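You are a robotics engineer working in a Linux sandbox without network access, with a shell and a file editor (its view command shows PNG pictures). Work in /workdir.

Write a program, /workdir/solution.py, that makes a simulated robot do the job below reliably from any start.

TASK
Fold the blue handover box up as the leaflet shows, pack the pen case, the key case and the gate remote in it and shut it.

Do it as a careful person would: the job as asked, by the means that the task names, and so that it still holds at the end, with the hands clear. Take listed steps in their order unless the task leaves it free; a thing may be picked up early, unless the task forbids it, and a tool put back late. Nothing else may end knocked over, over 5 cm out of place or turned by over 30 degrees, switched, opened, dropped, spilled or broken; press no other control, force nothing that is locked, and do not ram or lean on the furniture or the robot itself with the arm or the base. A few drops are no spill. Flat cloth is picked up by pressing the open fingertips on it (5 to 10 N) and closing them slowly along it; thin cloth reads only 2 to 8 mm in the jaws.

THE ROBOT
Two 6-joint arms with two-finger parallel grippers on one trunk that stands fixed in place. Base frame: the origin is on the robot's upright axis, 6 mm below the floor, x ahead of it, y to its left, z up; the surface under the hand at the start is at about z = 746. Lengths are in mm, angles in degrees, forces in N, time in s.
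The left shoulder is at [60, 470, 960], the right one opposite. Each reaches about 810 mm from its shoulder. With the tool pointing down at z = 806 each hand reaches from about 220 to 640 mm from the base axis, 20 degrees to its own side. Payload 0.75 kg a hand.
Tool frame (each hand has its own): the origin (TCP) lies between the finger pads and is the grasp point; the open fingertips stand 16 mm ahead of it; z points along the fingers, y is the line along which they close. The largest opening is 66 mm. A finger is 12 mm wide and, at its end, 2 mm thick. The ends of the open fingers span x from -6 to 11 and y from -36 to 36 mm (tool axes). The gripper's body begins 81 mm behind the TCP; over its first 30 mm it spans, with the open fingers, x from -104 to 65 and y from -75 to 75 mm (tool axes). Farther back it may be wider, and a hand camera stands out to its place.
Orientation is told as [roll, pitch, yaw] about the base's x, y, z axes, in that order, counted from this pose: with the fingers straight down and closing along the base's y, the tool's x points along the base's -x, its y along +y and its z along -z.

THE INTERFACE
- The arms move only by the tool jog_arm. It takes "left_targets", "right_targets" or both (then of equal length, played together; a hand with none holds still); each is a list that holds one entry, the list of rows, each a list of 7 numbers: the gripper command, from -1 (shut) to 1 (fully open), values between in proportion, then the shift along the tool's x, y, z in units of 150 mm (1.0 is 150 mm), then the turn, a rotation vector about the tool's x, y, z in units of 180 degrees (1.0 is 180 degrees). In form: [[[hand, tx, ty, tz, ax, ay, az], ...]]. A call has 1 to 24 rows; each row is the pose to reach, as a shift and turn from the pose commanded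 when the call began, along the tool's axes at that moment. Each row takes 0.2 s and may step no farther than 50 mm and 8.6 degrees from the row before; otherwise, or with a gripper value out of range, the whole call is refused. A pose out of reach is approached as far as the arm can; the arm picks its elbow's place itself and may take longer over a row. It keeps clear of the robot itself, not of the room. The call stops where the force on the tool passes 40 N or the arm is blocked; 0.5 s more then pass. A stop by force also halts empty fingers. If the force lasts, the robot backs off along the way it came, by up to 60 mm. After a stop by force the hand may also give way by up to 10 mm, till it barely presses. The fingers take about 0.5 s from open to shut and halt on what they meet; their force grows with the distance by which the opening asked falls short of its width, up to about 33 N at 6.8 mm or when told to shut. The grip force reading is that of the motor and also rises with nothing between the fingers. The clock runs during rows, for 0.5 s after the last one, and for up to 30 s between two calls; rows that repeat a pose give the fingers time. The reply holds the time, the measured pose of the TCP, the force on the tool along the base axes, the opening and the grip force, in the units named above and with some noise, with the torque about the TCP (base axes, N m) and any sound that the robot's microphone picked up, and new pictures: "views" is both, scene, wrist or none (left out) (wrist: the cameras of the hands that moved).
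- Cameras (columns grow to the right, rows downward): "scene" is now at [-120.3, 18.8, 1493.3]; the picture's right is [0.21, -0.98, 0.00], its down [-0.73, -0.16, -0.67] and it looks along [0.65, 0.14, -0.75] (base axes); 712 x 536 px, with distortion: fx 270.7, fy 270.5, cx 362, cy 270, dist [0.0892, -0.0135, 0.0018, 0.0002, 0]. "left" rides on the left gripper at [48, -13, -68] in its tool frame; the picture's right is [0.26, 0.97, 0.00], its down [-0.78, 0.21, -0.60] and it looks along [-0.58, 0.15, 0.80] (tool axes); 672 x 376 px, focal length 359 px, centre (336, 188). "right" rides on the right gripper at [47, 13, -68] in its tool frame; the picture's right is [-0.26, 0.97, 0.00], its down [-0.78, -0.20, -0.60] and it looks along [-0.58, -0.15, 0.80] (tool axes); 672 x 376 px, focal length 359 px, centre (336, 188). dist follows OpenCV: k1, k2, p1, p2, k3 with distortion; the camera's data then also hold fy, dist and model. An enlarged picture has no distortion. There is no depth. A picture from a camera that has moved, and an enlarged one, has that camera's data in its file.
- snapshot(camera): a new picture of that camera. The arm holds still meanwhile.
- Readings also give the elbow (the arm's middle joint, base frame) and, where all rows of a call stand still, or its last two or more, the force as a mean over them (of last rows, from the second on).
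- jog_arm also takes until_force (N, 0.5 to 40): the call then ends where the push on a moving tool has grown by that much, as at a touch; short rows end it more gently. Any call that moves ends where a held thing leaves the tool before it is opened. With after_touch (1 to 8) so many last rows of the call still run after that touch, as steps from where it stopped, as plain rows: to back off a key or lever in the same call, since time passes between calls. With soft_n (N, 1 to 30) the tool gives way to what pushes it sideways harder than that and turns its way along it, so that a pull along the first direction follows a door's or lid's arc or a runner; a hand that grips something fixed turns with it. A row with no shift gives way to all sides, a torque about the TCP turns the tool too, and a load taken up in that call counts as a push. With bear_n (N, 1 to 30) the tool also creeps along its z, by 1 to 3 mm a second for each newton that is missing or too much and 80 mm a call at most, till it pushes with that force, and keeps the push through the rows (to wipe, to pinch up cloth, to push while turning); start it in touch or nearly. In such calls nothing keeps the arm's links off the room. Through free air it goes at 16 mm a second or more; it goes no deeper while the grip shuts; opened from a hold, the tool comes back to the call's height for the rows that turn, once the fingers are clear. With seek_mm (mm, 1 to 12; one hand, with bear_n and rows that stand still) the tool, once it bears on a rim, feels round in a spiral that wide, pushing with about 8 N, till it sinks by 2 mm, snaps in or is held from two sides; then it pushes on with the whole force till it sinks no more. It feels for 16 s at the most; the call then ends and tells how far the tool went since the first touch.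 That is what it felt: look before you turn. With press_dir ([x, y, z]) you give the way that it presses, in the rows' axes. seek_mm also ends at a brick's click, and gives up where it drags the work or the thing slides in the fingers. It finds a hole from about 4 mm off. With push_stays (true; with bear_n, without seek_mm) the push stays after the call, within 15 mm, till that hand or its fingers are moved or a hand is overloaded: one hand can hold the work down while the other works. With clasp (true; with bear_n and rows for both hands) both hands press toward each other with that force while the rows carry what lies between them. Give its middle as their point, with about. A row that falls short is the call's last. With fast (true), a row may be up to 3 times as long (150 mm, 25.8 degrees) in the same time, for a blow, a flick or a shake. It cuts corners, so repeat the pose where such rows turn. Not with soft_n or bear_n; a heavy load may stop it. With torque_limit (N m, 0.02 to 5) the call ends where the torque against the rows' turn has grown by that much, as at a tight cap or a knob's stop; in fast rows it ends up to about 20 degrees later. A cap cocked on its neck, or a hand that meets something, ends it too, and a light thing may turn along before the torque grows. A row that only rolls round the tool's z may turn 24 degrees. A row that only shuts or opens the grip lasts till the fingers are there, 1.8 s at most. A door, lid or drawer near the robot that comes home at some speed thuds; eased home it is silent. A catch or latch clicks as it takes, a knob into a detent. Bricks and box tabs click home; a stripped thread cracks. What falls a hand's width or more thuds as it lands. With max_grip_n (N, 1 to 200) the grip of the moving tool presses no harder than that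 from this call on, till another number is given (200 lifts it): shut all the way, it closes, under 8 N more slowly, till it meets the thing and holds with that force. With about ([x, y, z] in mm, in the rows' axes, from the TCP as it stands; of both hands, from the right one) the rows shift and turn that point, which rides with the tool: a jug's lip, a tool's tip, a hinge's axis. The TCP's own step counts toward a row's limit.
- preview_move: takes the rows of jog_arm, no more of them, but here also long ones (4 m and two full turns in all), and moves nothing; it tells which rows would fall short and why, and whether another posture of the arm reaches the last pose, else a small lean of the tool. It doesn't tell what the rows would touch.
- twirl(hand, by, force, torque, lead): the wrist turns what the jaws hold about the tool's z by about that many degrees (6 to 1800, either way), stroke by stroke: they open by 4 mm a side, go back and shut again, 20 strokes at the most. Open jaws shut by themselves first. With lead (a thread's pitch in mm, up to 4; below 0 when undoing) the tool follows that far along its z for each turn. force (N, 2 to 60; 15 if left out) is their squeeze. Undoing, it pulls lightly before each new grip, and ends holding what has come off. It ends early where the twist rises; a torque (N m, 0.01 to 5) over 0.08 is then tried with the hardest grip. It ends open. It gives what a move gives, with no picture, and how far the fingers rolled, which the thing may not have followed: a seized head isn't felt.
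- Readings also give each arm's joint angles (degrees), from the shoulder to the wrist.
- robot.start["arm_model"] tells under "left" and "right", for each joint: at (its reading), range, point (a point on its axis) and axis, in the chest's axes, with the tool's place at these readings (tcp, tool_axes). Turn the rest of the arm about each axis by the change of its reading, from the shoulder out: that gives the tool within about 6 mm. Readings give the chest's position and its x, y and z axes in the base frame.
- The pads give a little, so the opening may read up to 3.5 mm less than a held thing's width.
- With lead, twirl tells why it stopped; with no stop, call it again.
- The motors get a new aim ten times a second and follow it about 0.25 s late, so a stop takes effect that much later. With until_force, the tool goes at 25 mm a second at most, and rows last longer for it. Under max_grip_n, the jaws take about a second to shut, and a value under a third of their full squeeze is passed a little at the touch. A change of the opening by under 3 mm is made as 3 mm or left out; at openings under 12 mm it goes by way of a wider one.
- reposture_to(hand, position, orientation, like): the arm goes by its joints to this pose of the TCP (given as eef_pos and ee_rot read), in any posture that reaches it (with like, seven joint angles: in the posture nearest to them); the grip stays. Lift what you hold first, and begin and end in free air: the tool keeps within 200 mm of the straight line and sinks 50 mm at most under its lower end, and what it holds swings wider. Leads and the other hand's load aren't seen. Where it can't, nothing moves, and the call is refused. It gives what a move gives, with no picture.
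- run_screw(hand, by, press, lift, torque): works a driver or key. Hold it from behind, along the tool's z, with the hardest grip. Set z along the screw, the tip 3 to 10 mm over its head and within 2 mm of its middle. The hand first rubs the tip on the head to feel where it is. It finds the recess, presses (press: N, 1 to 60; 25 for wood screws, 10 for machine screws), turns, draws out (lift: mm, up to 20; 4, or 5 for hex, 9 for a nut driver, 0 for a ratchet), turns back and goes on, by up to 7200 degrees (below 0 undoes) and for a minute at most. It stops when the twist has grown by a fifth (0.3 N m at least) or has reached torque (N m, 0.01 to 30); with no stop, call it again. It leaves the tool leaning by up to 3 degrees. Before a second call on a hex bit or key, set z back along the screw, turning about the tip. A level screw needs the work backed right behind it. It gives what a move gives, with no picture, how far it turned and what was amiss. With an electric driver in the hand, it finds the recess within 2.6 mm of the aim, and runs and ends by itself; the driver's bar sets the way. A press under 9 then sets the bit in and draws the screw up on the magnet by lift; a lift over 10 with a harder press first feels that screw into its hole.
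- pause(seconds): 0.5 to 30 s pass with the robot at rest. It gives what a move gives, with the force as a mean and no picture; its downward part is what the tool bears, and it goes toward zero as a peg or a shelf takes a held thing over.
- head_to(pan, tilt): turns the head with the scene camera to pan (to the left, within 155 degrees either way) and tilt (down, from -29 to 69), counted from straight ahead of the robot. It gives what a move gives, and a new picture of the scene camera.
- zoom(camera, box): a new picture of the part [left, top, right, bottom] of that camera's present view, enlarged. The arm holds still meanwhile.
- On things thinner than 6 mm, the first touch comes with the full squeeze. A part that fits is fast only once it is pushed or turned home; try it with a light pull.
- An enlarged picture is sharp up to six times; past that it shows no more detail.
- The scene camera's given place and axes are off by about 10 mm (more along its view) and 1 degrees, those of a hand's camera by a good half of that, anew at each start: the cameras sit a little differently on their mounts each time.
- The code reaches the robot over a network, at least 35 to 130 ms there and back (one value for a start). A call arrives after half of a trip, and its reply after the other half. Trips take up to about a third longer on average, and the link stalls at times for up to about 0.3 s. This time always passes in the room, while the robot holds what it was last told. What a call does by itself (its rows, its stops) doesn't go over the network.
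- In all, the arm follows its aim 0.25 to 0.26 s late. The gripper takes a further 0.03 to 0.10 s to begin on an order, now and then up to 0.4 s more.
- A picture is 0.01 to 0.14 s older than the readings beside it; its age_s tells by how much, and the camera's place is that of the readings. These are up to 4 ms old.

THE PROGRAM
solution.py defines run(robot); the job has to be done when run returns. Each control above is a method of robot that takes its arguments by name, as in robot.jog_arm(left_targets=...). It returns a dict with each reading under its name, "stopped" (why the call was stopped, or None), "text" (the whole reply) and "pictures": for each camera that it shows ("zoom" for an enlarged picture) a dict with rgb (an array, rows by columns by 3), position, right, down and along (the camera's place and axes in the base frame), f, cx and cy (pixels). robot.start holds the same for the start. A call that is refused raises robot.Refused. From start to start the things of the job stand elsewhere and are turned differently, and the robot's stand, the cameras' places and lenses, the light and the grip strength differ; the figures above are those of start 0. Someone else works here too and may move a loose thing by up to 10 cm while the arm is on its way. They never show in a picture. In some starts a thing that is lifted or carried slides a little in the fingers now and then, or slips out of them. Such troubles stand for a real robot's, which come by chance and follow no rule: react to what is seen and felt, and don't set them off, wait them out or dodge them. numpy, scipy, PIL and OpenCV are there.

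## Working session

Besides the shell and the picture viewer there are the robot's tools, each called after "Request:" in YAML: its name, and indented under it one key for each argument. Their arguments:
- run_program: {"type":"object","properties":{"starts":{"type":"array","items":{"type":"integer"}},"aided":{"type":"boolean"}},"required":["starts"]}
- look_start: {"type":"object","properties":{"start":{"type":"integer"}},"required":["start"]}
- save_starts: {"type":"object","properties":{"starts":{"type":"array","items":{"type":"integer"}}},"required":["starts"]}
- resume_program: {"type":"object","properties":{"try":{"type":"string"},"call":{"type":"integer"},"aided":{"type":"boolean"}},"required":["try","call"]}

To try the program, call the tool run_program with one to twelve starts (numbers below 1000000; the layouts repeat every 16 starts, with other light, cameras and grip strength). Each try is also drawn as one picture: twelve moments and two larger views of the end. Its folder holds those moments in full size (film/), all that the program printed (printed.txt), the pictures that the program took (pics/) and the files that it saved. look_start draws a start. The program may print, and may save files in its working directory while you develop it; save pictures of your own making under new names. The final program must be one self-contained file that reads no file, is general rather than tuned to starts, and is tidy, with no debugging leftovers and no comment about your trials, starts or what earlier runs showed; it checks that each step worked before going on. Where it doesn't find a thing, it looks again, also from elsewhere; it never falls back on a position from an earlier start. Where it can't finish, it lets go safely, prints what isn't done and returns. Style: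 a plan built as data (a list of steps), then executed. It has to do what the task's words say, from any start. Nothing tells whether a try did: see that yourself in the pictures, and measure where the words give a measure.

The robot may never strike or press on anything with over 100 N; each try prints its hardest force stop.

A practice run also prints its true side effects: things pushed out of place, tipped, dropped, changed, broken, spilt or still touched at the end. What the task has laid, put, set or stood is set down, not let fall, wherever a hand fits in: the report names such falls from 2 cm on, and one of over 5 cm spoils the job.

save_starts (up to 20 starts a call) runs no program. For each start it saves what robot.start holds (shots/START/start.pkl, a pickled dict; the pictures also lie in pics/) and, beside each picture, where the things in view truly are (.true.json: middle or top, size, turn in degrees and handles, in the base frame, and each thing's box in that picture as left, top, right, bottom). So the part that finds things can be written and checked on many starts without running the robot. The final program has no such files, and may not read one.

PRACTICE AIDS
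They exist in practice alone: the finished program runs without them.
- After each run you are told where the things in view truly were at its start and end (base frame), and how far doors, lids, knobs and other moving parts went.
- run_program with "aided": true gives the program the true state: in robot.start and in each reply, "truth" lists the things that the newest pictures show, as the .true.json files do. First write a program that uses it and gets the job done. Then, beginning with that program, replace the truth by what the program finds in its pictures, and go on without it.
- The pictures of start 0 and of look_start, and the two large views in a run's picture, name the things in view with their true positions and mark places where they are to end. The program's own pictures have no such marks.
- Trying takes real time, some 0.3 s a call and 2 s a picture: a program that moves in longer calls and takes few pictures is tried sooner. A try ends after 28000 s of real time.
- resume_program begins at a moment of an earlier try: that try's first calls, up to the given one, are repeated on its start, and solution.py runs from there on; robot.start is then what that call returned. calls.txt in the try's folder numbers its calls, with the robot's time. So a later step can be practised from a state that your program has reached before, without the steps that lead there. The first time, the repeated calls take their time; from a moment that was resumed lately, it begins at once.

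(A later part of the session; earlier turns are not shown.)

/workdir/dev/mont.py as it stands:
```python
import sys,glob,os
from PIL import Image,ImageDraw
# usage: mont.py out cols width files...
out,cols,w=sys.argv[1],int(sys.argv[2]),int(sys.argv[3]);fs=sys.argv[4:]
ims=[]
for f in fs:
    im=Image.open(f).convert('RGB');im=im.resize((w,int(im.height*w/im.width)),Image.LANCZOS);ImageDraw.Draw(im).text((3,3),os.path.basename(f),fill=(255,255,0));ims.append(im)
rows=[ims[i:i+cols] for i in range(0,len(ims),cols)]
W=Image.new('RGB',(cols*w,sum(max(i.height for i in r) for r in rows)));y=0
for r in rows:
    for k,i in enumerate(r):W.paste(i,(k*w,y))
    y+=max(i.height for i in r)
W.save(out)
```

```bash
cd /workdir && cat src/e_cell.py; cat dev/mk.sh; ls dev
```

```text
# ---------------------------------------------------------------- the work place

TABLE_GUESS = 742.0
MAT = block((-210, 210), (-210, 210), (0,))
MAT_GRID = np.insert(np.mgrid[-212:213:4, -208:209:4].T, 2, 0, axis=2)
TABLE_ROUND_MAT = block((-232, 400), (-480, 480), (-50, 50))
TRAY_FLOOR = 5.0
TRAY_RIM = [block(xs, ys, (TRAY_FLOOR, 10)) for s in (-1, 1)
            for xs, ys in (((84 * s, 90 * s), (-105, 105)), ((-90, 90), (99 * s, 105 * s)))]
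# What the hands and the box keep clear of. The robot's own plate is given from between its shoulders.
EMPTY_TRAY = block((-90, 90), (-105, 105), (-50, 10))
LOADED_TRAY = np.vstack([EMPTY_TRAY, block((-80, 80), (-80, 80), (25,))])
LEAFLET_STAND = sections((-50, (-25, 300), (-320, 320)), (275, (95, 300), (-320, 320)))
ROBOT_PLATE = block((-80, 122), (-600, 600), (-185, -110))
SHOULDER = block((-75, 75), (-75, 75), (-110, 60))


class Cell:
    """The robot, and what it knows of the things on the table."""

    def __init__(self, robot):
        self.robot = robot
        self.arms = self.left, self.right = Arm(robot, "left"), Arm(robot, "right")
        self.left.partner, self.right.partner = self.right, self.left
        self.head = robot.start["pictures"]["scene"]
        self.head_pose = camera_pose(self.head)
        self.table = TABLE_GUESS
        self.box = Box(shift((425, 100, TABLE_GUESS)))
        self.table_top = self.tray = self.hold = None
        self.obstacles, self.white, self.sides = {}, {}, [("side", -1), ("side", 1)]
        self.lifts = dict.fromkeys(self.sides, 0)
        self.map_robot()

    def plate(self):
        return ROBOT_PLATE + np.mean([arm.shoulder + arm.base for arm in self.arms], axis=0)

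    def map_robot(self):
        self.obstacles["plate"] = planes_of(self.plate())
        self.obstacles.update({arm.side: planes_of(SHOULDER + arm.shoulder + arm.base) for arm in self.arms})

    def head_view(self, picture):
        view = View(picture, self.head_pose)
        view.hide(self.left.solids() + self.right.solids() + [self.plate()])
        return view

    def overview(self):
        return self.head_view(self.robot.snapshot(camera="scene")["pictures"]["scene"])

    def close_up(self, points):
        """Enlarged picture from the head that holds all these points."""
        pixels = View(self.head, self.head_pose).project(points)
        size = self.head["rgb"].shape[1::-1]
        corners = np.clip([pixels.min(0) - 7, pixels.max(0) + 8], 0, size)
        return self.head_view(self.robot.zoom(camera="scene", box=[int(v) for v in corners.ravel()])["pictures"]["zoom"])

    def hand_view(self, arm):
        return View(self.robot.snapshot(camera=arm.side)["pictures"][arm.side], arm.tool @ arm.mount)

    def table_colour(self, views):
        """Colour of the bare table in these pictures of one camera."""
        around = np.vstack([view.from_above(view.rgb, self.box.T[:3, 3] - (150, 500, 0), (200, 70), 5) for view in views]).reshape(-1, 3)
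        return np.median(around[(np.ptp(around, axis=1) < 0.33 * around.max(1)) & (around.max(1) > 80)], axis=0)

    def free_arms(self):
        return [arm for arm in self.arms if not self.hold or arm is not self.hold.arm]

    def gaps(self, points):
        """How far these points, or each set in a stack of them, stay from each of the things round the box."""
        return np.array([outside(planes, points).min(-1) for planes in self.obstacles.values()])

    def room(self, points):
        return self.gaps(points).min(0, initial=99.0)

    def go(self, arm, goal, opening, least=30):
        """Swing an arm to goal, as low as the box and the things round it allow, but this far above the table."""
        card = self.box.raised_points()[::3]

        def gap(height):
            return min(min(arm.clearance(card, T, OPEN) - 12, self.room(np.vstack(arm.hand_parts(T, OPEN))))
                       for T in arm.route(goal, height, 16))

        arm.swing(goal, opening, max(self.table + np.arange(least, 300, 25), key=lambda height: min(8, gap(height)) - height / 50))

    def park(self, *arms):
        """Take arms up and to their own sides, out of the head's view."""
        for arm in arms:
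            rest = pose(TOOL_DOWN, arm.shoulder + vec(250, np.sign(arm.shoulder[1]) * 60, 110))
            if norm((rest - arm.target)[:3, 3]) > 60:
                self.go(arm, rest, OPEN, 70)

    def sight_blank(self):
        """Pose of the flat blank as the head sees it."""
        found = find_box(self.overview(), [self.box], 600)
        if found is None:
            raise Trouble("the flat blank is not in view")
        view = self.close_up(apply(found.T, EDGE_POINT))
        view.T = inverse(found.T) @ self.head_pose
        if fit_camera(view) is None:
            raise Trouble("the blank's outline does not fit")
        return self.head_pose @ inverse(view.T)

    def box_view(self, loose):
        spread = self.box.folded({name: angles[0] for name, angles in loose.items()})
        return self.close_up(apply(self.box.T, np.vstack(self.box.solids() + spread.solids())))

    def glance(self, loose, least=0):
        """Fit the model of the box to a new picture. Returns whether that worked, with so much seen of each loose panel."""
        view = self.box_view(loose)
        box = track(view, self.box, loose)
        seen = Edges(view, box).agree(110) and all(Edges(view, box, carried_by(name)).agree(least, 0.3) for name in loose)
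        looked(self, view, box, loose, seen)  #DEV
        if seen:
            self.box = box
        return seen

    def look(self, loose=None):
        """Bring the model of the box up to date: as things are, then with the hands away, then searching all round."""
        loose = loose or {}
        if self.glance(loose, 12):
            return
        self.park(*self.free_arms())
        if self.glance(loose):
            return
        guesses = [self.box.folded({name: np.quantile(angles, share) for name, angles in loose.items()})
                   for share in (0.1, 0.3, 0.5) if loose]
        self.box = find_box(self.overview(), [self.box] + guesses, 350) or self.box
        if not self.glance(loose):
            raise Trouble("the box does not look as it should")

    def angle(self, name, low, high):
        """Look, and tell the angle of a crease that may be anywhere in this range."""
        self.look({name: (low, high)})
        return self.box.folds[name]

    def check_box(self):
        """Make sure that the box still lies where it did."""
        view = self.box_view({})
        box = track(view, self.box, {})
        edges, moved = Edges(view, box), norm(pose_vector(inverse(self.box.T) @ box.T))
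        looked(self, view, box, None, edges.agree(0) and moved < 3)  #DEV
        if len(edges.points) > 110 and (moved > 3 or not edges.agree(0)):
            raise Trouble("the box was moved")


def find_the_blank(cell):
    """Find the flat blank, and take the table's height and the head's tilt from it."""
    T = cell.sight_blank()
    cell.box = Box(level(T))
    cell.head_pose = cell.box.T @ inverse(T) @ cell.head_pose
    cell.table = T[2, 3] - CARD / 2


def find_mat(cell, view, hue, saturation, brightness):
    """Pose of the brown mat under the box, with x away from the robot."""
    brown = (hue > 21) & (hue < 50) & (saturation > 0.2)
    pale = ~brown & (view.card < 0.3) & (brightness > 0.65)
    score, mat = outline_fit(view, 1.0 * brown - pale, [MAT], cell.box.at(0, 0, -CARD / 2), 220, 5.0, range(-50, 40, 2), 20)
    print('map', round(score, 2), mat[:2, 3], round(heading(mat[:, 0])))  #DEV
    if score < 0.1:
        raise Trouble("the mat was not found")
    pixels = view.project(apply(mat, MAT_GRID))
    brown, hue, saturation = [view.sample(np.float32(image), pixels, 0) for image in (brown, hue, saturation)]
    # The table's rim is brown too, so the mat's near edge is taken from the mat's own shade.
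    own = (brown > 0.9) & (np.abs(hue - np.median(hue[brown > 0.9])) < 3.5) & (saturation < np.median(saturation[brown > 0.9]) + 0.09)
    return mat @ shift(X * (208 + MAT_GRID[binary_opening(own, np.ones((3, 3)))][:, 0].min(initial=-165)))


def find_stand(view, mat, saturation):
    """Pose of the foot of the leaflet's stand: the longest straight edge at which the mat's colour ends behind the box."""
    def edge(T):
        pixels = view.project(apply(T, np.insert(np.mgrid[-6:7:12, -200:201:4].T, 2, 0, axis=2)))
        before, behind = view.sample(saturation, pixels, 0).T
        return (np.clip(before - behind, 0, 0.15) * (view.sample(view.card, pixels, 1).max(1) < 0.3)).sum() + 0.01 * (before - behind).sum()

    return max((mat @ pose(spin(Z * turn)) @ shift(X * foot) for turn in range(-15, 16) for foot in range(100, 230, 2)), key=edge)


def find_tray(view, mat, hue, saturation):
    """Glare bleaches the tray's rim, but it stays a line of stronger yellow than what lies beside it."""
    rim = (cv2.morphologyEx(saturation, cv2.MORPH_TOPHAT, np.ones((9, 9))) > 0.04) & (hue > 18) & (hue < 75)
    score, tray = outline_fit(view, 2.0 * rim - 1, TRAY_RIM, mat[:3, 3], 560, 3.0, range(0, 180, 3), 6)
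    print('tray', round(score, 2), tray[:2, 3], round(heading(tray[:, 0])))  #DEV
    if score < 0.3:
        raise Trouble("the tray was not found")
    return tray


def map_the_table(cell):
    """Find the mat, the leaflet's stand behind it and the tray, to keep the hands and the box clear of those two."""
    view = cell.close_up(block((210, 800), (-480, 620), (cell.table,)))
    cell.white["scene"] = cell.table_colour([view])
    hue, saturation, brightness = view.colours(cell.white["scene"])
    mat = find_mat(cell, view, hue, saturation, brightness)
    cell.tray, cell.table_top = find_tray(view, mat, hue, saturation), planes_of(apply(mat, TABLE_ROUND_MAT))
    cell.obstacles["tray"] = planes_of(apply(cell.tray, LOADED_TRAY))
    cell.obstacles["stand"] = planes_of(apply(find_stand(view, mat, saturation), LEAFLET_STAND))
    cell.dbg = mat, find_stand(view, mat, saturation); print('mat', mat[:2, 3], 'stand', pose_vector(inverse(mat) @ cell.dbg[1])[[0, 5]])  #DEV


def look_round(cell):
    """Find the things of the job; where one does not show, look again with the head turned elsewhere."""
    cell.park(*cell.arms)
    for pan, tilt in ((8, 48), (-15, 48), (30, 48), (8, 36), (8, 60)):
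        cell.head = cell.robot.head_to(pan=pan, tilt=tilt)["pictures"]["scene"]
        cell.head_pose = camera_pose(cell.head)
        try:
            find_the_blank(cell)
            map_the_table(cell)
            return
        except Trouble as trouble:
            print(f"Looking again, since {trouble}")
    raise Trouble("the things of the job were not all found")


def survey_poses(cell, arm, centre):
    """Varied tool poses from which the hand camera looks at a point."""
    out = unit((centre - arm.shoulder) * (1, 1, 0))
    across = np.cross(Z, out)
    poses = []
    for lean, cant, yaw, distance in ((0, 0, 0, 380), (20, 20, 60, 330), (50, -15, 130, 340), (20, -20, 90, 300),
                                      (-10, 15, 10, 290), (15, -15, -60, 380), (35, 15, -110, 300)):
        for extra in range(0, 60, 5):
            R = spin(-across * (lean + extra * 0.4)) @ spin(out * cant) @ spin(Z * (heading(out) + yaw)) @ TOOL_DOWN
            sight = R @ unit(arm.mount[:3, 2] - 0.15 * arm.mount[:3, 1])
            T = pose(R, centre - out * extra * 2 - sight * (distance + 3 * extra) - R @ arm.mount[:3, 3])
            T[2, 3] = max(T[2, 3], cell.table + 130, 990 if T[0, 3] < 280 else 0)
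            if arm.margin(T) > 8 and cell.room(np.vstack(arm.hand_parts(T, OPEN))) > 40:
                poses.append(T)
                break
    return poses


def calibrate(cell, side):
    """Find the arm's joint offsets and camera mount from pictures of the flat blank."""
    arm = getattr(cell, side)
    shots = []
    cell.look()
    for T in survey_poses(cell, arm, cell.box.at(0, 40, 0)):
        cell.go(arm, T, OPEN, 90)
        shots.append((arm.joints(), cell.hand_view(arm)))
    cell.park(arm)
    cell.check_box()
    cell.white[side] = cell.table_colour([view for _, view in shots])
    arm.mount = mount = fit_mount([view for _, view in shots], arm.mount)
    for _ in range(2):
        fits = []
        for q, view in shots:
            view.T = inverse(cell.box.T) @ arm.true_pose(q) @ arm.mount
            weight = fit_camera(view)
            if weight is not None:
                fits.append((q, cell.box.T @ view.T, weight))

        def misfit(x):
            arm.offsets, arm.base, arm.mount = x[:6], x[6:9], about(TIP, x[9:], 1) @ mount
            return np.concatenate([x / np.repeat((2.5, 15, 0.2), (6, 3, 3))] + [
                weight @ pose_vector(inverse(T) @ arm.true_pose(q) @ arm.mount) for q, T, weight in fits])

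        misses = misfit(least_squares(misfit, np.zeros(12), loss="soft_l1").x)[12:]
    print('calib', side, len(shots), len(fits), arm.offsets, arm.base, np.abs(misses).reshape(-1, 6).max(1))  #DEV
    if len(fits) < 4 or np.median(np.abs(misses)) > 2:
        raise Trouble(f"the {side} hand's pictures of the blank do not agree")
    cell.map_robot()
#!/bin/bash
# dev/mk.sh < experiment  : solution.py = src + dbg + experiment
cd /workdir; cat > dev/exp.py; cat src/*.py dev/dbg.py dev/exp.py > solution.py; python3 -m py_compile solution.py
V.npy
__pycache__
dbg.py
dry.py
dry.sh
ed.sh
endfit.py
ends.py
exp.py
exp_anchor.py
exp_back.py
exp_close.py
exp_couple.py
exp_front.py
exp_lift.py
exp_pinch.py
exp_roll.py
exp_tuck.py
exp_wings.py
final.sh
fingerfit.py
flatfit.py
kinfit.py
lg.sh
lib0.py
maps.py
mats.py
mk.sh
mont.py
off.py
pinch.py
rect.py
servo.py
show.sh
shut.sh
sim.py
st.py
sub.py
sum.sh
sv.py
t1.py
trk.py
trk1.py
```

```bash
cd /workdir && cat runs/114_start242/pics/540_zoom.json | head -40; cat dev/dbg.py; cat > solution.py <<'E'
def run(robot):
    print(robot.start["text"][:1200])
    robot.zoom(camera="scene", box=[330, 230, 450, 320])
    robot.snapshot(camera="right")
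    robot.snapshot(camera="left")
    robot.snapshot(camera="scene")
E
```

```text
{"position": [-119.4, 12.4, 1493.4], "right": [0.1413, -0.99, -0.0001], "down": [-0.7364, -0.1051, -0.6683], "along": [0.6616, 0.0945, -0.7439], "f": 1163.5, "cx": 539.0, "cy": 66.0, "age_s": 0.044}import sys,pickle,time,glob
np.set_printoptions(suppress=True,linewidth=220,precision=1)
TN={'left side':('side',-1),'right side':('side',1),'left front ear':('front ear',-1),'right front ear':('front ear',1),'left back ear':('back ear',-1),'right back ear':('back ear',1),'front wall':'front','wall top':'top','inner wall':'inner','back wall':'back','lid':'lid','lid flap':'flap','left lid wing':('wing',-1),'right lid wing':('wing',1)}
SH={('side',-1):'L',('side',1):'R',('front ear',-1):'LF',('front ear',1):'RF',('back ear',-1):'LB',('back ear',1):'RB','front':'F','top':'T','inner':'I','back':'B','lid':'lid','flap':'flap',('wing',-1):'LW',('wing',1):'RW'}
VERBOSE=0
class Spy:
    """Development wrapper: logs extra reply text, keeps the newest truth."""
    def __init__(s,robot):
        s._r=robot;s.start=robot.start;s.Refused=robot.Refused;s.n=0;s.folds={};s.seen={};s.box=None;s.clock=0;s.things={};s._truth(robot.start)
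        sys.stdout=open('log.txt','w',buffering=1)
    def _truth(s,r):
        if r.get('truth'):
            s.seen={TN[t['name'][18:]]:t['now'] for t in r['truth'] if t['name'][18:] in TN};s.folds.update(s.seen)
            s.things.update({t['name']:t for t in r['truth']});s.box=s.things.get('blue handover box')
    def __getattr__(s,k):
        def f(**kw):
            r=getattr(s._r,k)(**kw);s.n+=1;s._truth(r);s.clock=r.get('clock',s.clock)
            if k in('jog_arm','reposture_to','pause'):
                for l in r['text'].split('\n'):
                    if not l.startswith(('left_','right_','chest','head','clock','left joints','right joints','stops so far')):print('  TXT',s.n,l[:260])
            return r
        return f
    def tr(s,all=False):
        if not s.box:return ''
        old=s.__dict__.setdefault('old',{});ks=[k for k in SH if k in s.folds and (all or abs(s.folds[k]-old.get(k,0))>.9)];old.update({k:s.folds[k] for k in ks})
        return f"box{[int(v) for v in s.box['centre']]},{s.box['yaw']:.0f},t{s.box['tilt']} "+' '.join(f"{SH[k]}{'=' if k in s.seen else '~'}{s.folds[k]:.1f}" for k in ks)
def note(cell,tag,arm=None,finger=0,pic=None):
    r=cell.robot;arm=arm or cell.left;B=inverse(cell.box.T)
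    if pic and 'w' in pic: draw(cell,cell.hand_view(arm),tag)
    if pic and 's' in pic: draw(cell,cell.close_up(apply(cell.box.T,[(x,y,z) for x in(-130,130) for y in ((-140,140) if 'l' not in pic else (-100,300)) for z in (0,70 if 'h' not in pic else 200)])),tag)
    if pic and 'o' in pic:
        o=cell.left if arm is cell.right else cell.right;v=View(r.start['pictures'].get(o.side) or dict(rgb=np.zeros((2,2,3)),f=359,cx=336,cy=188),o.tool@o.mount);c=v.project(arm.tip(-finger));k=70
        draw(cell,View(r.zoom(camera=o.side,box=[int(v) for v in np.clip([c[0]-k,c[1]-k*.6,c[0]+k,c[1]+k*.6],0,[672,376]*2)])['pictures']['zoom'],v.T),tag)
    print(f'[{r.n} {r.clock:.0f}s] {tag}','tip',apply(B,arm.tip(finger)),'F',B[:3,:3]@arm.force,'w',arm.opening,arm.reply[arm.side+'_finger_force'],r.tr())
CELL=[None]
import io
class _P(pickle.Pickler):
    def persistent_id(s,o):
        if isinstance(o,Spy):return 'robot'
        if isinstance(o,type) and globals().get(o.__name__) is o and o.__name__ in('Cell','Arm','Box','Hold','Stroke','Stance'):return o.__name__
def save(cell,tag):
    r=cell.robot
    with open(f'state_{tag}.pkl','wb') as f:_P(f).dump((cell,r.n,r.folds,r.things))
    print(f'SAVED {tag} at call {r.n}')
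def load(robot,path):
    class U(pickle.Unpickler):
        def persistent_load(s,k):return robot if k=='robot' else globals()[k]
    cell,n,f,t=U(open('/workdir/runs/'+path,'rb')).load();robot.n=n;robot.folds={**f,**robot.folds};robot.things={**t,**robot.things};CELL[0]=cell
    if 'left_eef_pos' in robot.start:cell.left.hear(robot.start)
    cell.map_robot()
    return cell
def troubled(cell):
    r=cell.robot;r.troubles=r.__dict__.get('troubles',0)+1;note(cell,'trouble',None,0,'slh')
    if r.troubles>MAXT:raise Exception('too many troubles')
MAXT=12
def sighted(cell,item,view,camera,score,T):
    import os;os.makedirs('my',exist_ok=True);r=cell.robot;im=np.ascontiguousarray(view.picture['rgb'][...,::-1])
    cv2.polylines(im,[cv2.convexHull(view.project(apply(T,item.solid)).astype(np.int32))],True,(0,255,0),1)
    name=f"my/{r.n:04d}_item";pickle.dump((view.picture,view.T,view.hidden>0,item.name,cell.white[camera],T),open(name+'.pkl','wb'));cv2.imwrite(name+'.png',im)
    t=r.things.get(item.name);L=inverse(cell.box.T)@T
    print(f'[{r.n}] sight',item.name,camera,round(score,2),*((T[:3,3],round(wrap(heading(T[:,1]),180)),'inbox',L[:2,3],'true',t and (np.add(t['centre'],cell.right.base).round(),t['yaw'])) if score>.35 else ()))
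def play_plan(robot,cell=None,first=0,last=99):
    cell=CELL[0]=cell or Cell(robot)
    for i,e in enumerate(PLAN):
        if first<=i<=last:
            t=time.process_time();print(f'== {i}',e[0])
            ok=carry_out(cell,*e);print(f'   cpu {time.process_time()-t:.0f} clock {robot.clock:.0f}',robot.tr())
            if not ok:print('NOT DONE');return
            save(cell,str(i))
    print('ALL DONE',robot.tr(1))
def draw(cell,view,tag,box=None):
    import os;os.makedirs('my',exist_ok=True);r=cell.robot;box=box or cell.box
    name=f"my/{r.n:03d}_{tag.replace(' ','_')}";pickle.dump((view.picture,view.T,box.T,box.folds,r.folds,r.box,[(a.tool,a.opening,a.joints()) for a in(cell.left,cell.right)]),open(name+'.pkl','wb'))
    im=np.ascontiguousarray(view.picture['rgb'][...,::-1])
    for T,o in zip(box.frames().values(),OUTLINES):
        for a,b in zip(o,np.roll(o,-1,0)):
            n=int(norm(b-a)/5)+2
            for p in view.project(apply(T,np.c_[np.linspace(a,b,n),np.full(n,1.5)])):
                if np.abs(p).max()<2000:cv2.circle(im,(int(p[0]*8),int(p[1]*8)),4,(0,255,255),-1,cv2.LINE_AA,3)
    cv2.imwrite(name+'.png',im)
def servo_log(a,options):
    with open('servo.pkl','ab') as f:
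        q=a.joints();P,A,T=a.links(q);F=a.force;M=np.array(a.reply[a.side+'_torque'])
        pickle.dump(dict(n=a.robot.n,side=a.side,cmd=a.angles(a.command),q=q,aim=a.aim,way=a.way,load=a.load(q),tau=np.cross(A,T[:3,3]-P)@F/1000+A@M,F=F,M=M,opt=options,stopped=a.reply['stopped']),f)
def experiment(f):
    def run(robot):
        robot=Spy(robot)
        try: f(robot)
        except Exception:
            import traceback;print(traceback.format_exc()[-700:])
        robot.head_to(pan=120,tilt=0)
    return run
def true_box(things,folds):
    """Box from truth (pivots and centre), in the true base frame."""
    b=things['blue handover box'];P=[(None,vec(0,0,0),b['centre'])]
    for t in things.values():
        k=TN.get(t['name'][18:])
        if k in('front','back','top','inner','lid','flap') or k and k[0]=='side':P.append((PANELS[k][0],vec(*PANELS[k][1],0),t['pivot']))
        if k:P.append((k,vec(*(OUTLINES[NAMES.index(k)].min(0)+OUTLINES[NAMES.index(k)].max(0))/2,0),t['centre']))
    mk=lambda x:Box(pose(spin(Z*x[3]),x[:3])).folded(folds)
    def f(x):
        F=mk(x).frames();return np.concatenate([apply(F[k or 'floor'],p)-q for k,p,q in P]+[[x[3]-b['yaw']]])
    return mk(least_squares(f,[*b['centre'],b['yaw']],loss='soft_l1',f_scale=.5).x)
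def sync(cell,show=True):
    r=cell.robot;r.things={};r.snapshot(camera='scene');fixB(r);tb=true_box(r.things,r.folds)
    if not hasattr(cell,'W'):cell.W=cell.box.T@inverse(tb.T)
    T=cell.W@tb.T;T[2,3]=cell.box.T[2,3];cell.box=Box(T,tb.folds)
    if show:print(f'[{r.n}] sync',r.tr())
def fixB(r):
    t=r.things.get('blue handover box lid')
    if t and 'back' not in r.seen:
        c=spin(Z*-r.box['yaw'])@(np.array(t['centre'])-r.box['centre']);L=r.folds['lid']
        r.folds['back']=round(heading(vec(c[1]-79,c[2]))-heading(vec(51.5+74*cos(L),74*sin(L))),1)
def paint(v,box):
    im=np.ascontiguousarray(v.picture['rgb'][...,::-1])
    e=Edges(v,box);m=e.misses(4)
    for p,k in zip(e.pixels[::2],m[::2]):cv2.circle(im,(int(p[0]*8),int(p[1]*8)),6,(0,255,0) if abs(k)<1.8 else (0,0,255),-1,cv2.LINE_AA,3)
    return im
def looked(cell,view,box,loose,seen):
    import os;os.makedirs('my',exist_ok=True);r=cell.robot;e=Edges(view,box);g=np.abs(e.misses(3))<1.8
    name=f"my/{r.n:04d}";pickle.dump((view.picture,view.T,view.hidden>0,cell.box.T,cell.box.folds,loose,dict(r.folds)),open(name+'.pkl','wb'));cv2.imwrite(name+'.png',paint(view,box))
    if loose is None and seen:return
    print(f'[{r.n} {r.clock:.0f}s] look','' if seen else 'FAILED',f'{g.sum()}/{len(g)}',box.T[:2,3].round(),round(heading(box.T[:,0])),' '.join(f"{SH[k]}={box.folds[k]:.1f}"+(f"({r.folds[k]:.1f})" if k in r.seen else '') for k in SH if k in (loose or ()) or k in r.seen and abs(r.folds[k]-box.folds[k])>5 or abs(box.folds[k]-cell.box.folds[k])>3))
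def which(robot,paths):
    class U(pickle.Unpickler):
        def persistent_load(s,k):return robot if k=='robot' else globals()[k]
    def d(p):
        r=U(open('/workdir/runs/'+p,'rb')).load()[0].left.reply
        return sum(norm(np.subtract(r[k],robot.start[k])) for k in('left_eef_pos','right_eef_pos','clock') if k in robot.start)
    return min(paths,key=d)
def resume(robot,*items):
    """items: (run, step, last)"""
    P={f'{r}/state_{s}.pkl':(s,l) for r,s,l in items};p=which(robot,P);print('RESUME',p)
    play_plan(robot,load(robot,p),P[p][0]+1,P[p][1])
```

Request:
resume_program:
  try: "114_start242"
  call: 569

```text
start 242: the program ran to its end; ended at 1326 s after 4 calls; force stops 1, the hardest at 40 N; side effects: keybox is still touched; keybox front is still touched; keybox inner is still touched; picture: runs/115_start242/film.png
truly, at the start (base frame, mm): blue handover box middle [460.0, 181.0, 750.0], turned 14.0 degrees; pen case middle [471.0, -165.0, 763.0], turned -94.0 degrees; blue handover box inside top [459.0, 183.0, 751.0], turned 14.0 degrees; key case middle [346.0, -127.0, 763.0], turned -91.0 degrees; gate remote middle [405.0, -178.0, 762.0], turned -103.0 degrees; blue handover box left side middle [343.0, 153.0, 750.0], turned to 0.0 degrees (shut 90.0, open 0.0); blue handover box left back ear middle [319.0, 255.0, 750.0], turned to 0.0 degrees (shut 90.0, open 0.0); blue handover box left front ear middle [368.0, 51.0, 750.0], turned to -0.0 degrees (shut 90.0, open 0.0); blue handover box back wall middle [435.0, 283.0, 750.0], turned to -0.0 degrees (shut 90.0, open 0.0); blue handover box front wall middle [484.0, 79.0, 750.0], turned to -0.0 degrees (shut 90.0, open 0.0); blue handover box wall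 top middle [491.0, 51.0, 750.0], turned to -0.0 degrees (shut 90.0, open 0.0); handover goods tray middle [407.0, -158.0, 753.0], turned -96.0 degrees; blue handover box inner wall middle [498.0, 24.0, 750.0], turned to -0.0 degrees (shut 90.0, open 0.0); blue handover box left lid wing middle [305.0, 357.0, 750.0], turned to 0.0 degrees (shut 90.0, open 0.0); blue handover box right side middle [576.0, 209.0, 750.0], turned to 0.0 degrees (shut 90.0, open 0.0); blue handover box lid middle [412.0, 380.0, 750.0], turned to 0.0 degrees (shut 90.0, open 0.0)
truly, at the end (base frame, mm): blue handover box middle [394.0, 134.0, 750.0], turned 32.0 degrees; pen case middle [471.0, -165.0, 763.0], turned -94.0 degrees; blue handover box inside top [393.0, 136.0, 751.0], turned 32.0 degrees; key case middle [346.0, -127.0, 763.0], turned -91.0 degrees; gate remote middle [405.0, -178.0, 762.0], turned -103.0 degrees; blue handover box front wall middle [436.0, 67.0, 776.0], turned to 90.1 degrees (shut 90.0, open 0.0); blue handover box inner wall middle [432.0, 73.0, 779.0], turned to 113.2 degrees (shut 90.0, open 0.0); blue handover box left front ear middle [378.0, 35.0, 776.0], turned to 89.7 degrees (shut 90.0, open 0.0); blue handover box wall top middle [434.0, 70.0, 802.0], turned to 66.8 degrees (shut 90.0, open 0.0); blue handover box back wall middle [339.0, 224.0, 750.0], turned to 0.0 degrees (shut 90.0, open 0.0); blue handover box left back ear middle [297.0, 165.0, 776.0], turned to 86.4 degrees (shut 90.0, open 0.0); blue handover box left side middle [313.0, 85.0, 776.0], turned to 88.2 degrees (shut 90.0, open 0.0); blue handover box right side middle [475.0, 184.0, 776.0], turned to 88.2 degrees (shut 90.0, open 0.0); blue handover box lid middle [287.0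, 308.0, 750.0], turned to -0.0 degrees (shut 90.0, open 0.0); blue handover box right lid wing middle [378.0, 368.0, 750.0], turned to 0.4 degrees (shut 90.0, open 0.0); blue handover box left lid wing middle [192.0, 254.0, 750.0], turned to 0.1 degrees (shut 90.0, open 0.0)
truly, parts that move: blue handover box left side turns from 90 (shut) to 0 (open) degrees: 0 at the start, 0 to 143.8 on the way, 88.2 at the end; blue handover box left back ear turns from 90 (shut) to 0 (open) degrees: 0 at the start, -17.4 to 146.2 on the way, 86.4 at the end; blue handover box left front ear turns from 90 (shut) to 0 (open) degrees: -0 at the start, -17.1 to 147.4 on the way, 89.7 at the end; blue handover box back wall turns from 90 (shut) to 0 (open) degrees: -0 at the start, -0.3 to 0.2 on the way, 0 at the end; blue handover box front wall turns from 90 (shut) to 0 (open) degrees: -0 at the start, -0.1 to 91 on the way, 90.1 at the end; blue handover box wall top turns from 90 (shut) to 0 (open) degrees: -0 at the start, -0 to 91.5 on the way, 66.8 at the end; blue handover box inner wall turns from 90 (shut) to 0 (open) degrees: -0 at the start, -0 to 113.6 on the way, 113.2 at the end; blue handover box left lid wing turns from 90 (shut) to 0 (open) degrees: 0 at the start, 0 to 0.1 on the way, 0.1 at the end
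clock: 1325.5
left_eef_pos: [373.9, 168.6, 767.2]
left_ee_rot: [-30.8, 13.2, 24.2]
left_contact_force: [0.6, -1.7, 16.2]
left_torque: [-0.17, 0.04, -0.03]
left_opening: 0.0
left_finger_force: 21.8
left_joint angles: [32.0, 30.5, 0.0, 117.5, 68.5, 28.8, -1.0]
left_elbow: [233.0, 362.2, 1188.1]
right_eef_pos: [413.5, 48.6, 768.6]
right_ee_rot: [6.1, -31.8, 23.9]
right_contact_force: [-1.3, -2.9, 13.4]
right_torque: [0.22, -0.27, 0.04]
right_opening: 8.0
right_finger_force: 28.3
right_joint angles: [59.7, 52.4, 0.0, 69.5, -25.4, 30.8, 52.8]
right_elbow: [198.1, -232.9, 1095.9]
right joints allow a turn about the tool's z of: [120.0, -220.0]
chest position: [-0.4, -0.0, 959.8]
chest axes: [[1.0, 0.0, 0.0004], [0.0, 1.0, 0.0001], [-0.0004, -0.0001, 1.0]]
head pan, tilt: [8.1, 48.1]
stops so far: 1, the hardest at 40 N
```

```bash
cd /workdir; cp solution.py dev/peek.py; cp final_v4.py solution.py; ls runs/115_start242/pics; cat runs/115_start242/printed.txt | head -5
```

```text
629_zoom.json
629_zoom.png
630_right.json
630_right.png
631_left.json
631_left.png
632_scene.json
632_scene.png
clock: 1325.5
left_eef_pos: [373.9, 168.6, 767.2]
left_ee_rot: [-30.8, 13.2, 24.2]
left_contact_force: [0.6, -1.7, 16.2]
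left_torque: [-0.17, 0.04, -0.03]
```

```bash
cd /workdir && cat src/c_box.py | sed -n 1,80p
```

```text
# ---------------------------------------------------------------- the box
# Box frame: origin in the middle of the floor panel, y toward the lid, z up.

CARD = 3.0
SIDE_X, WALL_Y, EAR_Y, WING_X = 94.0, 79.0, 75.5, 89.7
SIDE_H, WALL_H, WING_H = 50.8, 51.5, 42.8


def mirrored(half):
    return half + [(-x, y) for x, y in reversed(half)]


def blank_panels():
    """name: (parent, a point on the crease, the crease's axis, outline), all on the flat blank."""
    panels = {
        "floor": (None, None, None, mirrored([(94, -79), (94, 79)])),
        "front": ("floor", (0, -79), -X, mirrored([(95.7, -130.5), (95.7, -79)])),
        "top": ("front", (0, -130.5), -X, mirrored([(90.8, -137.2), (91, -130.5)])),
        "inner": ("top", (0, -137.2), -X, mirrored([(33.8, -185.8), (36.2, -188.8), (67.3, -188.8),
                                                    (69.4, -185.8), (88.2, -185.8), (90.8, -137.2)])),
        "back": ("floor", (0, 79), X, mirrored([(94.3, 79), (94.3, 130.5)])),
        "lid": ("back", (0, 130.5), X, mirrored([(90, 130.5), (90, 278.4)])),
        "flap": ("lid", (0, 278.4), X, mirrored([(84.9, 278.4), (73.2, 321.2)])),
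    }
    for s in (-1, 1):
        def outline(*points):
            return [(s * x, y) for x, y in points][::s]

        panels["side", s] = ("floor", (s * SIDE_X, 0), -s * Y, outline((94, -75.7), (144.8, -75.7), (144.8, 75.7), (94, 75.7)))
        panels["front ear", s] = (("side", s), (0, -EAR_Y), -X,
                                  outline((97, -75.5), (97, -135.5), (133, -135.5), (142.9, -115.3), (142.9, -75.5)))
        panels["back ear", s] = (("side", s), (0, EAR_Y), X,
                                 outline((142.9, 75.5), (142.9, 114.2), (133, 134), (97, 134), (97, 75.5)))
        panels["wing", s] = ("lid", (s * WING_X, 0), -s * Y,
                             outline((90, 136.6), (98, 138.4), (106.2, 143.8), (114.5, 152.6), (122.9, 165.1),
                                     (132.5, 183.3), (132.5, 254.9), (90, 271.6)))
    return panels


PANELS = blank_panels()
NAMES = list(PANELS)
OUTLINES = [np.array(p[3], np.float32) for p in PANELS.values()]
SLOTS = [np.array([(s * 33.5, -74.9), (s * 33.5, -70.3), (s * 70, -70.3), (s * 70, -74.9)][::s], np.float32) for s in (-1, 1)]


def panel_map():
    """Which panel lies at each half millimetre of the flat blank (-1 for none)."""
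    chart = np.full((1200, 800), -1, np.int32)
    for index, outline in list(enumerate(OUTLINES)) + [(-1, slot) for slot in SLOTS]:
        cv2.fillPoly(chart, [np.round((outline + 200) * 2).astype(np.int32)], index)
    return chart


PANEL_MAP = panel_map()


def panel_at(points):
    cells = np.clip(np.round((points[..., :2] + 200) * 2), 0, (799, 1199)).astype(int)
    return PANEL_MAP[cells[..., 1], cells[..., 0]]


def edge_samples():
    """Samples along the outlines: panel, whether the card is cut there, place, and outward direction."""
    samples = []
    for index, outline in list(enumerate(OUTLINES)) + [(0, slot) for slot in SLOTS]:
        for a, b in zip(outline, np.roll(outline, -1, axis=0)):
            count = int(norm(b - a) / 3)
            out = unit(vec(b[1] - a[1], a[0] - b[0]))
            for share in (np.arange(count) + 0.5) / max(count, 1):
                point = a + (b - a) * share
                samples.append((index, panel_at(point + out) < 0, *point, 0, *out, 0))
    samples = np.array(samples)
    return samples[:, 0].astype(int), samples[:, 1] > 0, samples[:, 2:5], samples[:, 5:]


EDGE_PANEL, EDGE_CUT, EDGE_POINT, EDGE_OUT = edge_samples()
```

```bash
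cd /workdir && P=runs/115_start242/pics; python3 dev/mont.py /tmp/m.png 2 700 $P/629_zoom.png $P/630_right.png $P/631_left.png
```

```text
(no output)
```

View /tmp/m.png

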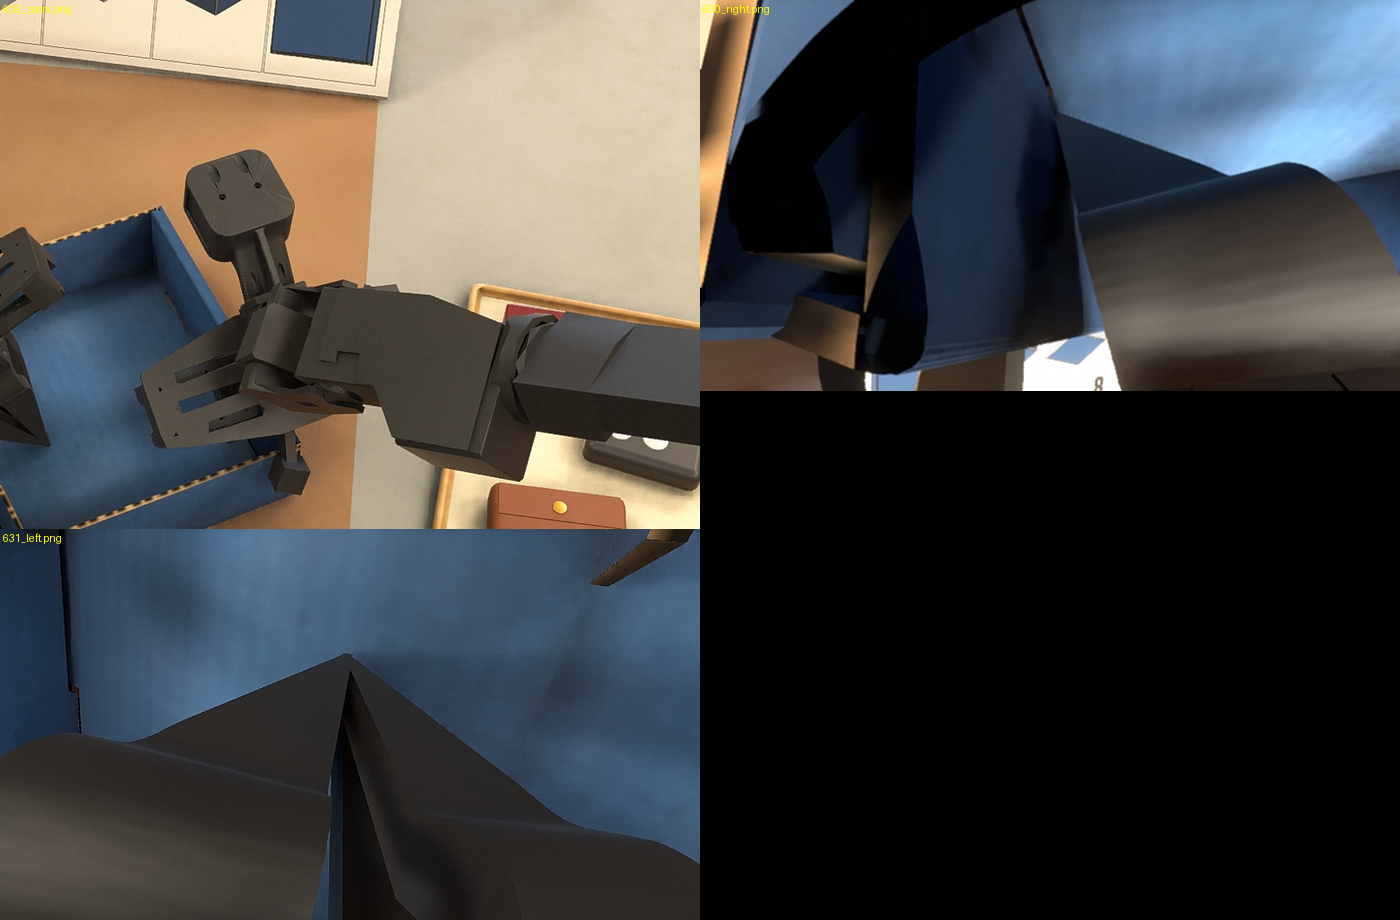

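```bash
cd /workdir && ls -d runs/*/ | while read d; do if [ -f $d/log.txt ] && grep -q "rocked" $d/log.txt; then echo -n "$(basename $d) "; fi; done; echo
```

```text
084_start0 084_start3 084_start4 084_start5 085_start4 088_start10 088_start14 088_start2 088_start5 088_start6 088_start7 088_start8 092_start0 092_start1 092_start11 092_start12 092_start13 092_start2 092_start3 092_start4 092_start5 092_start6 
```

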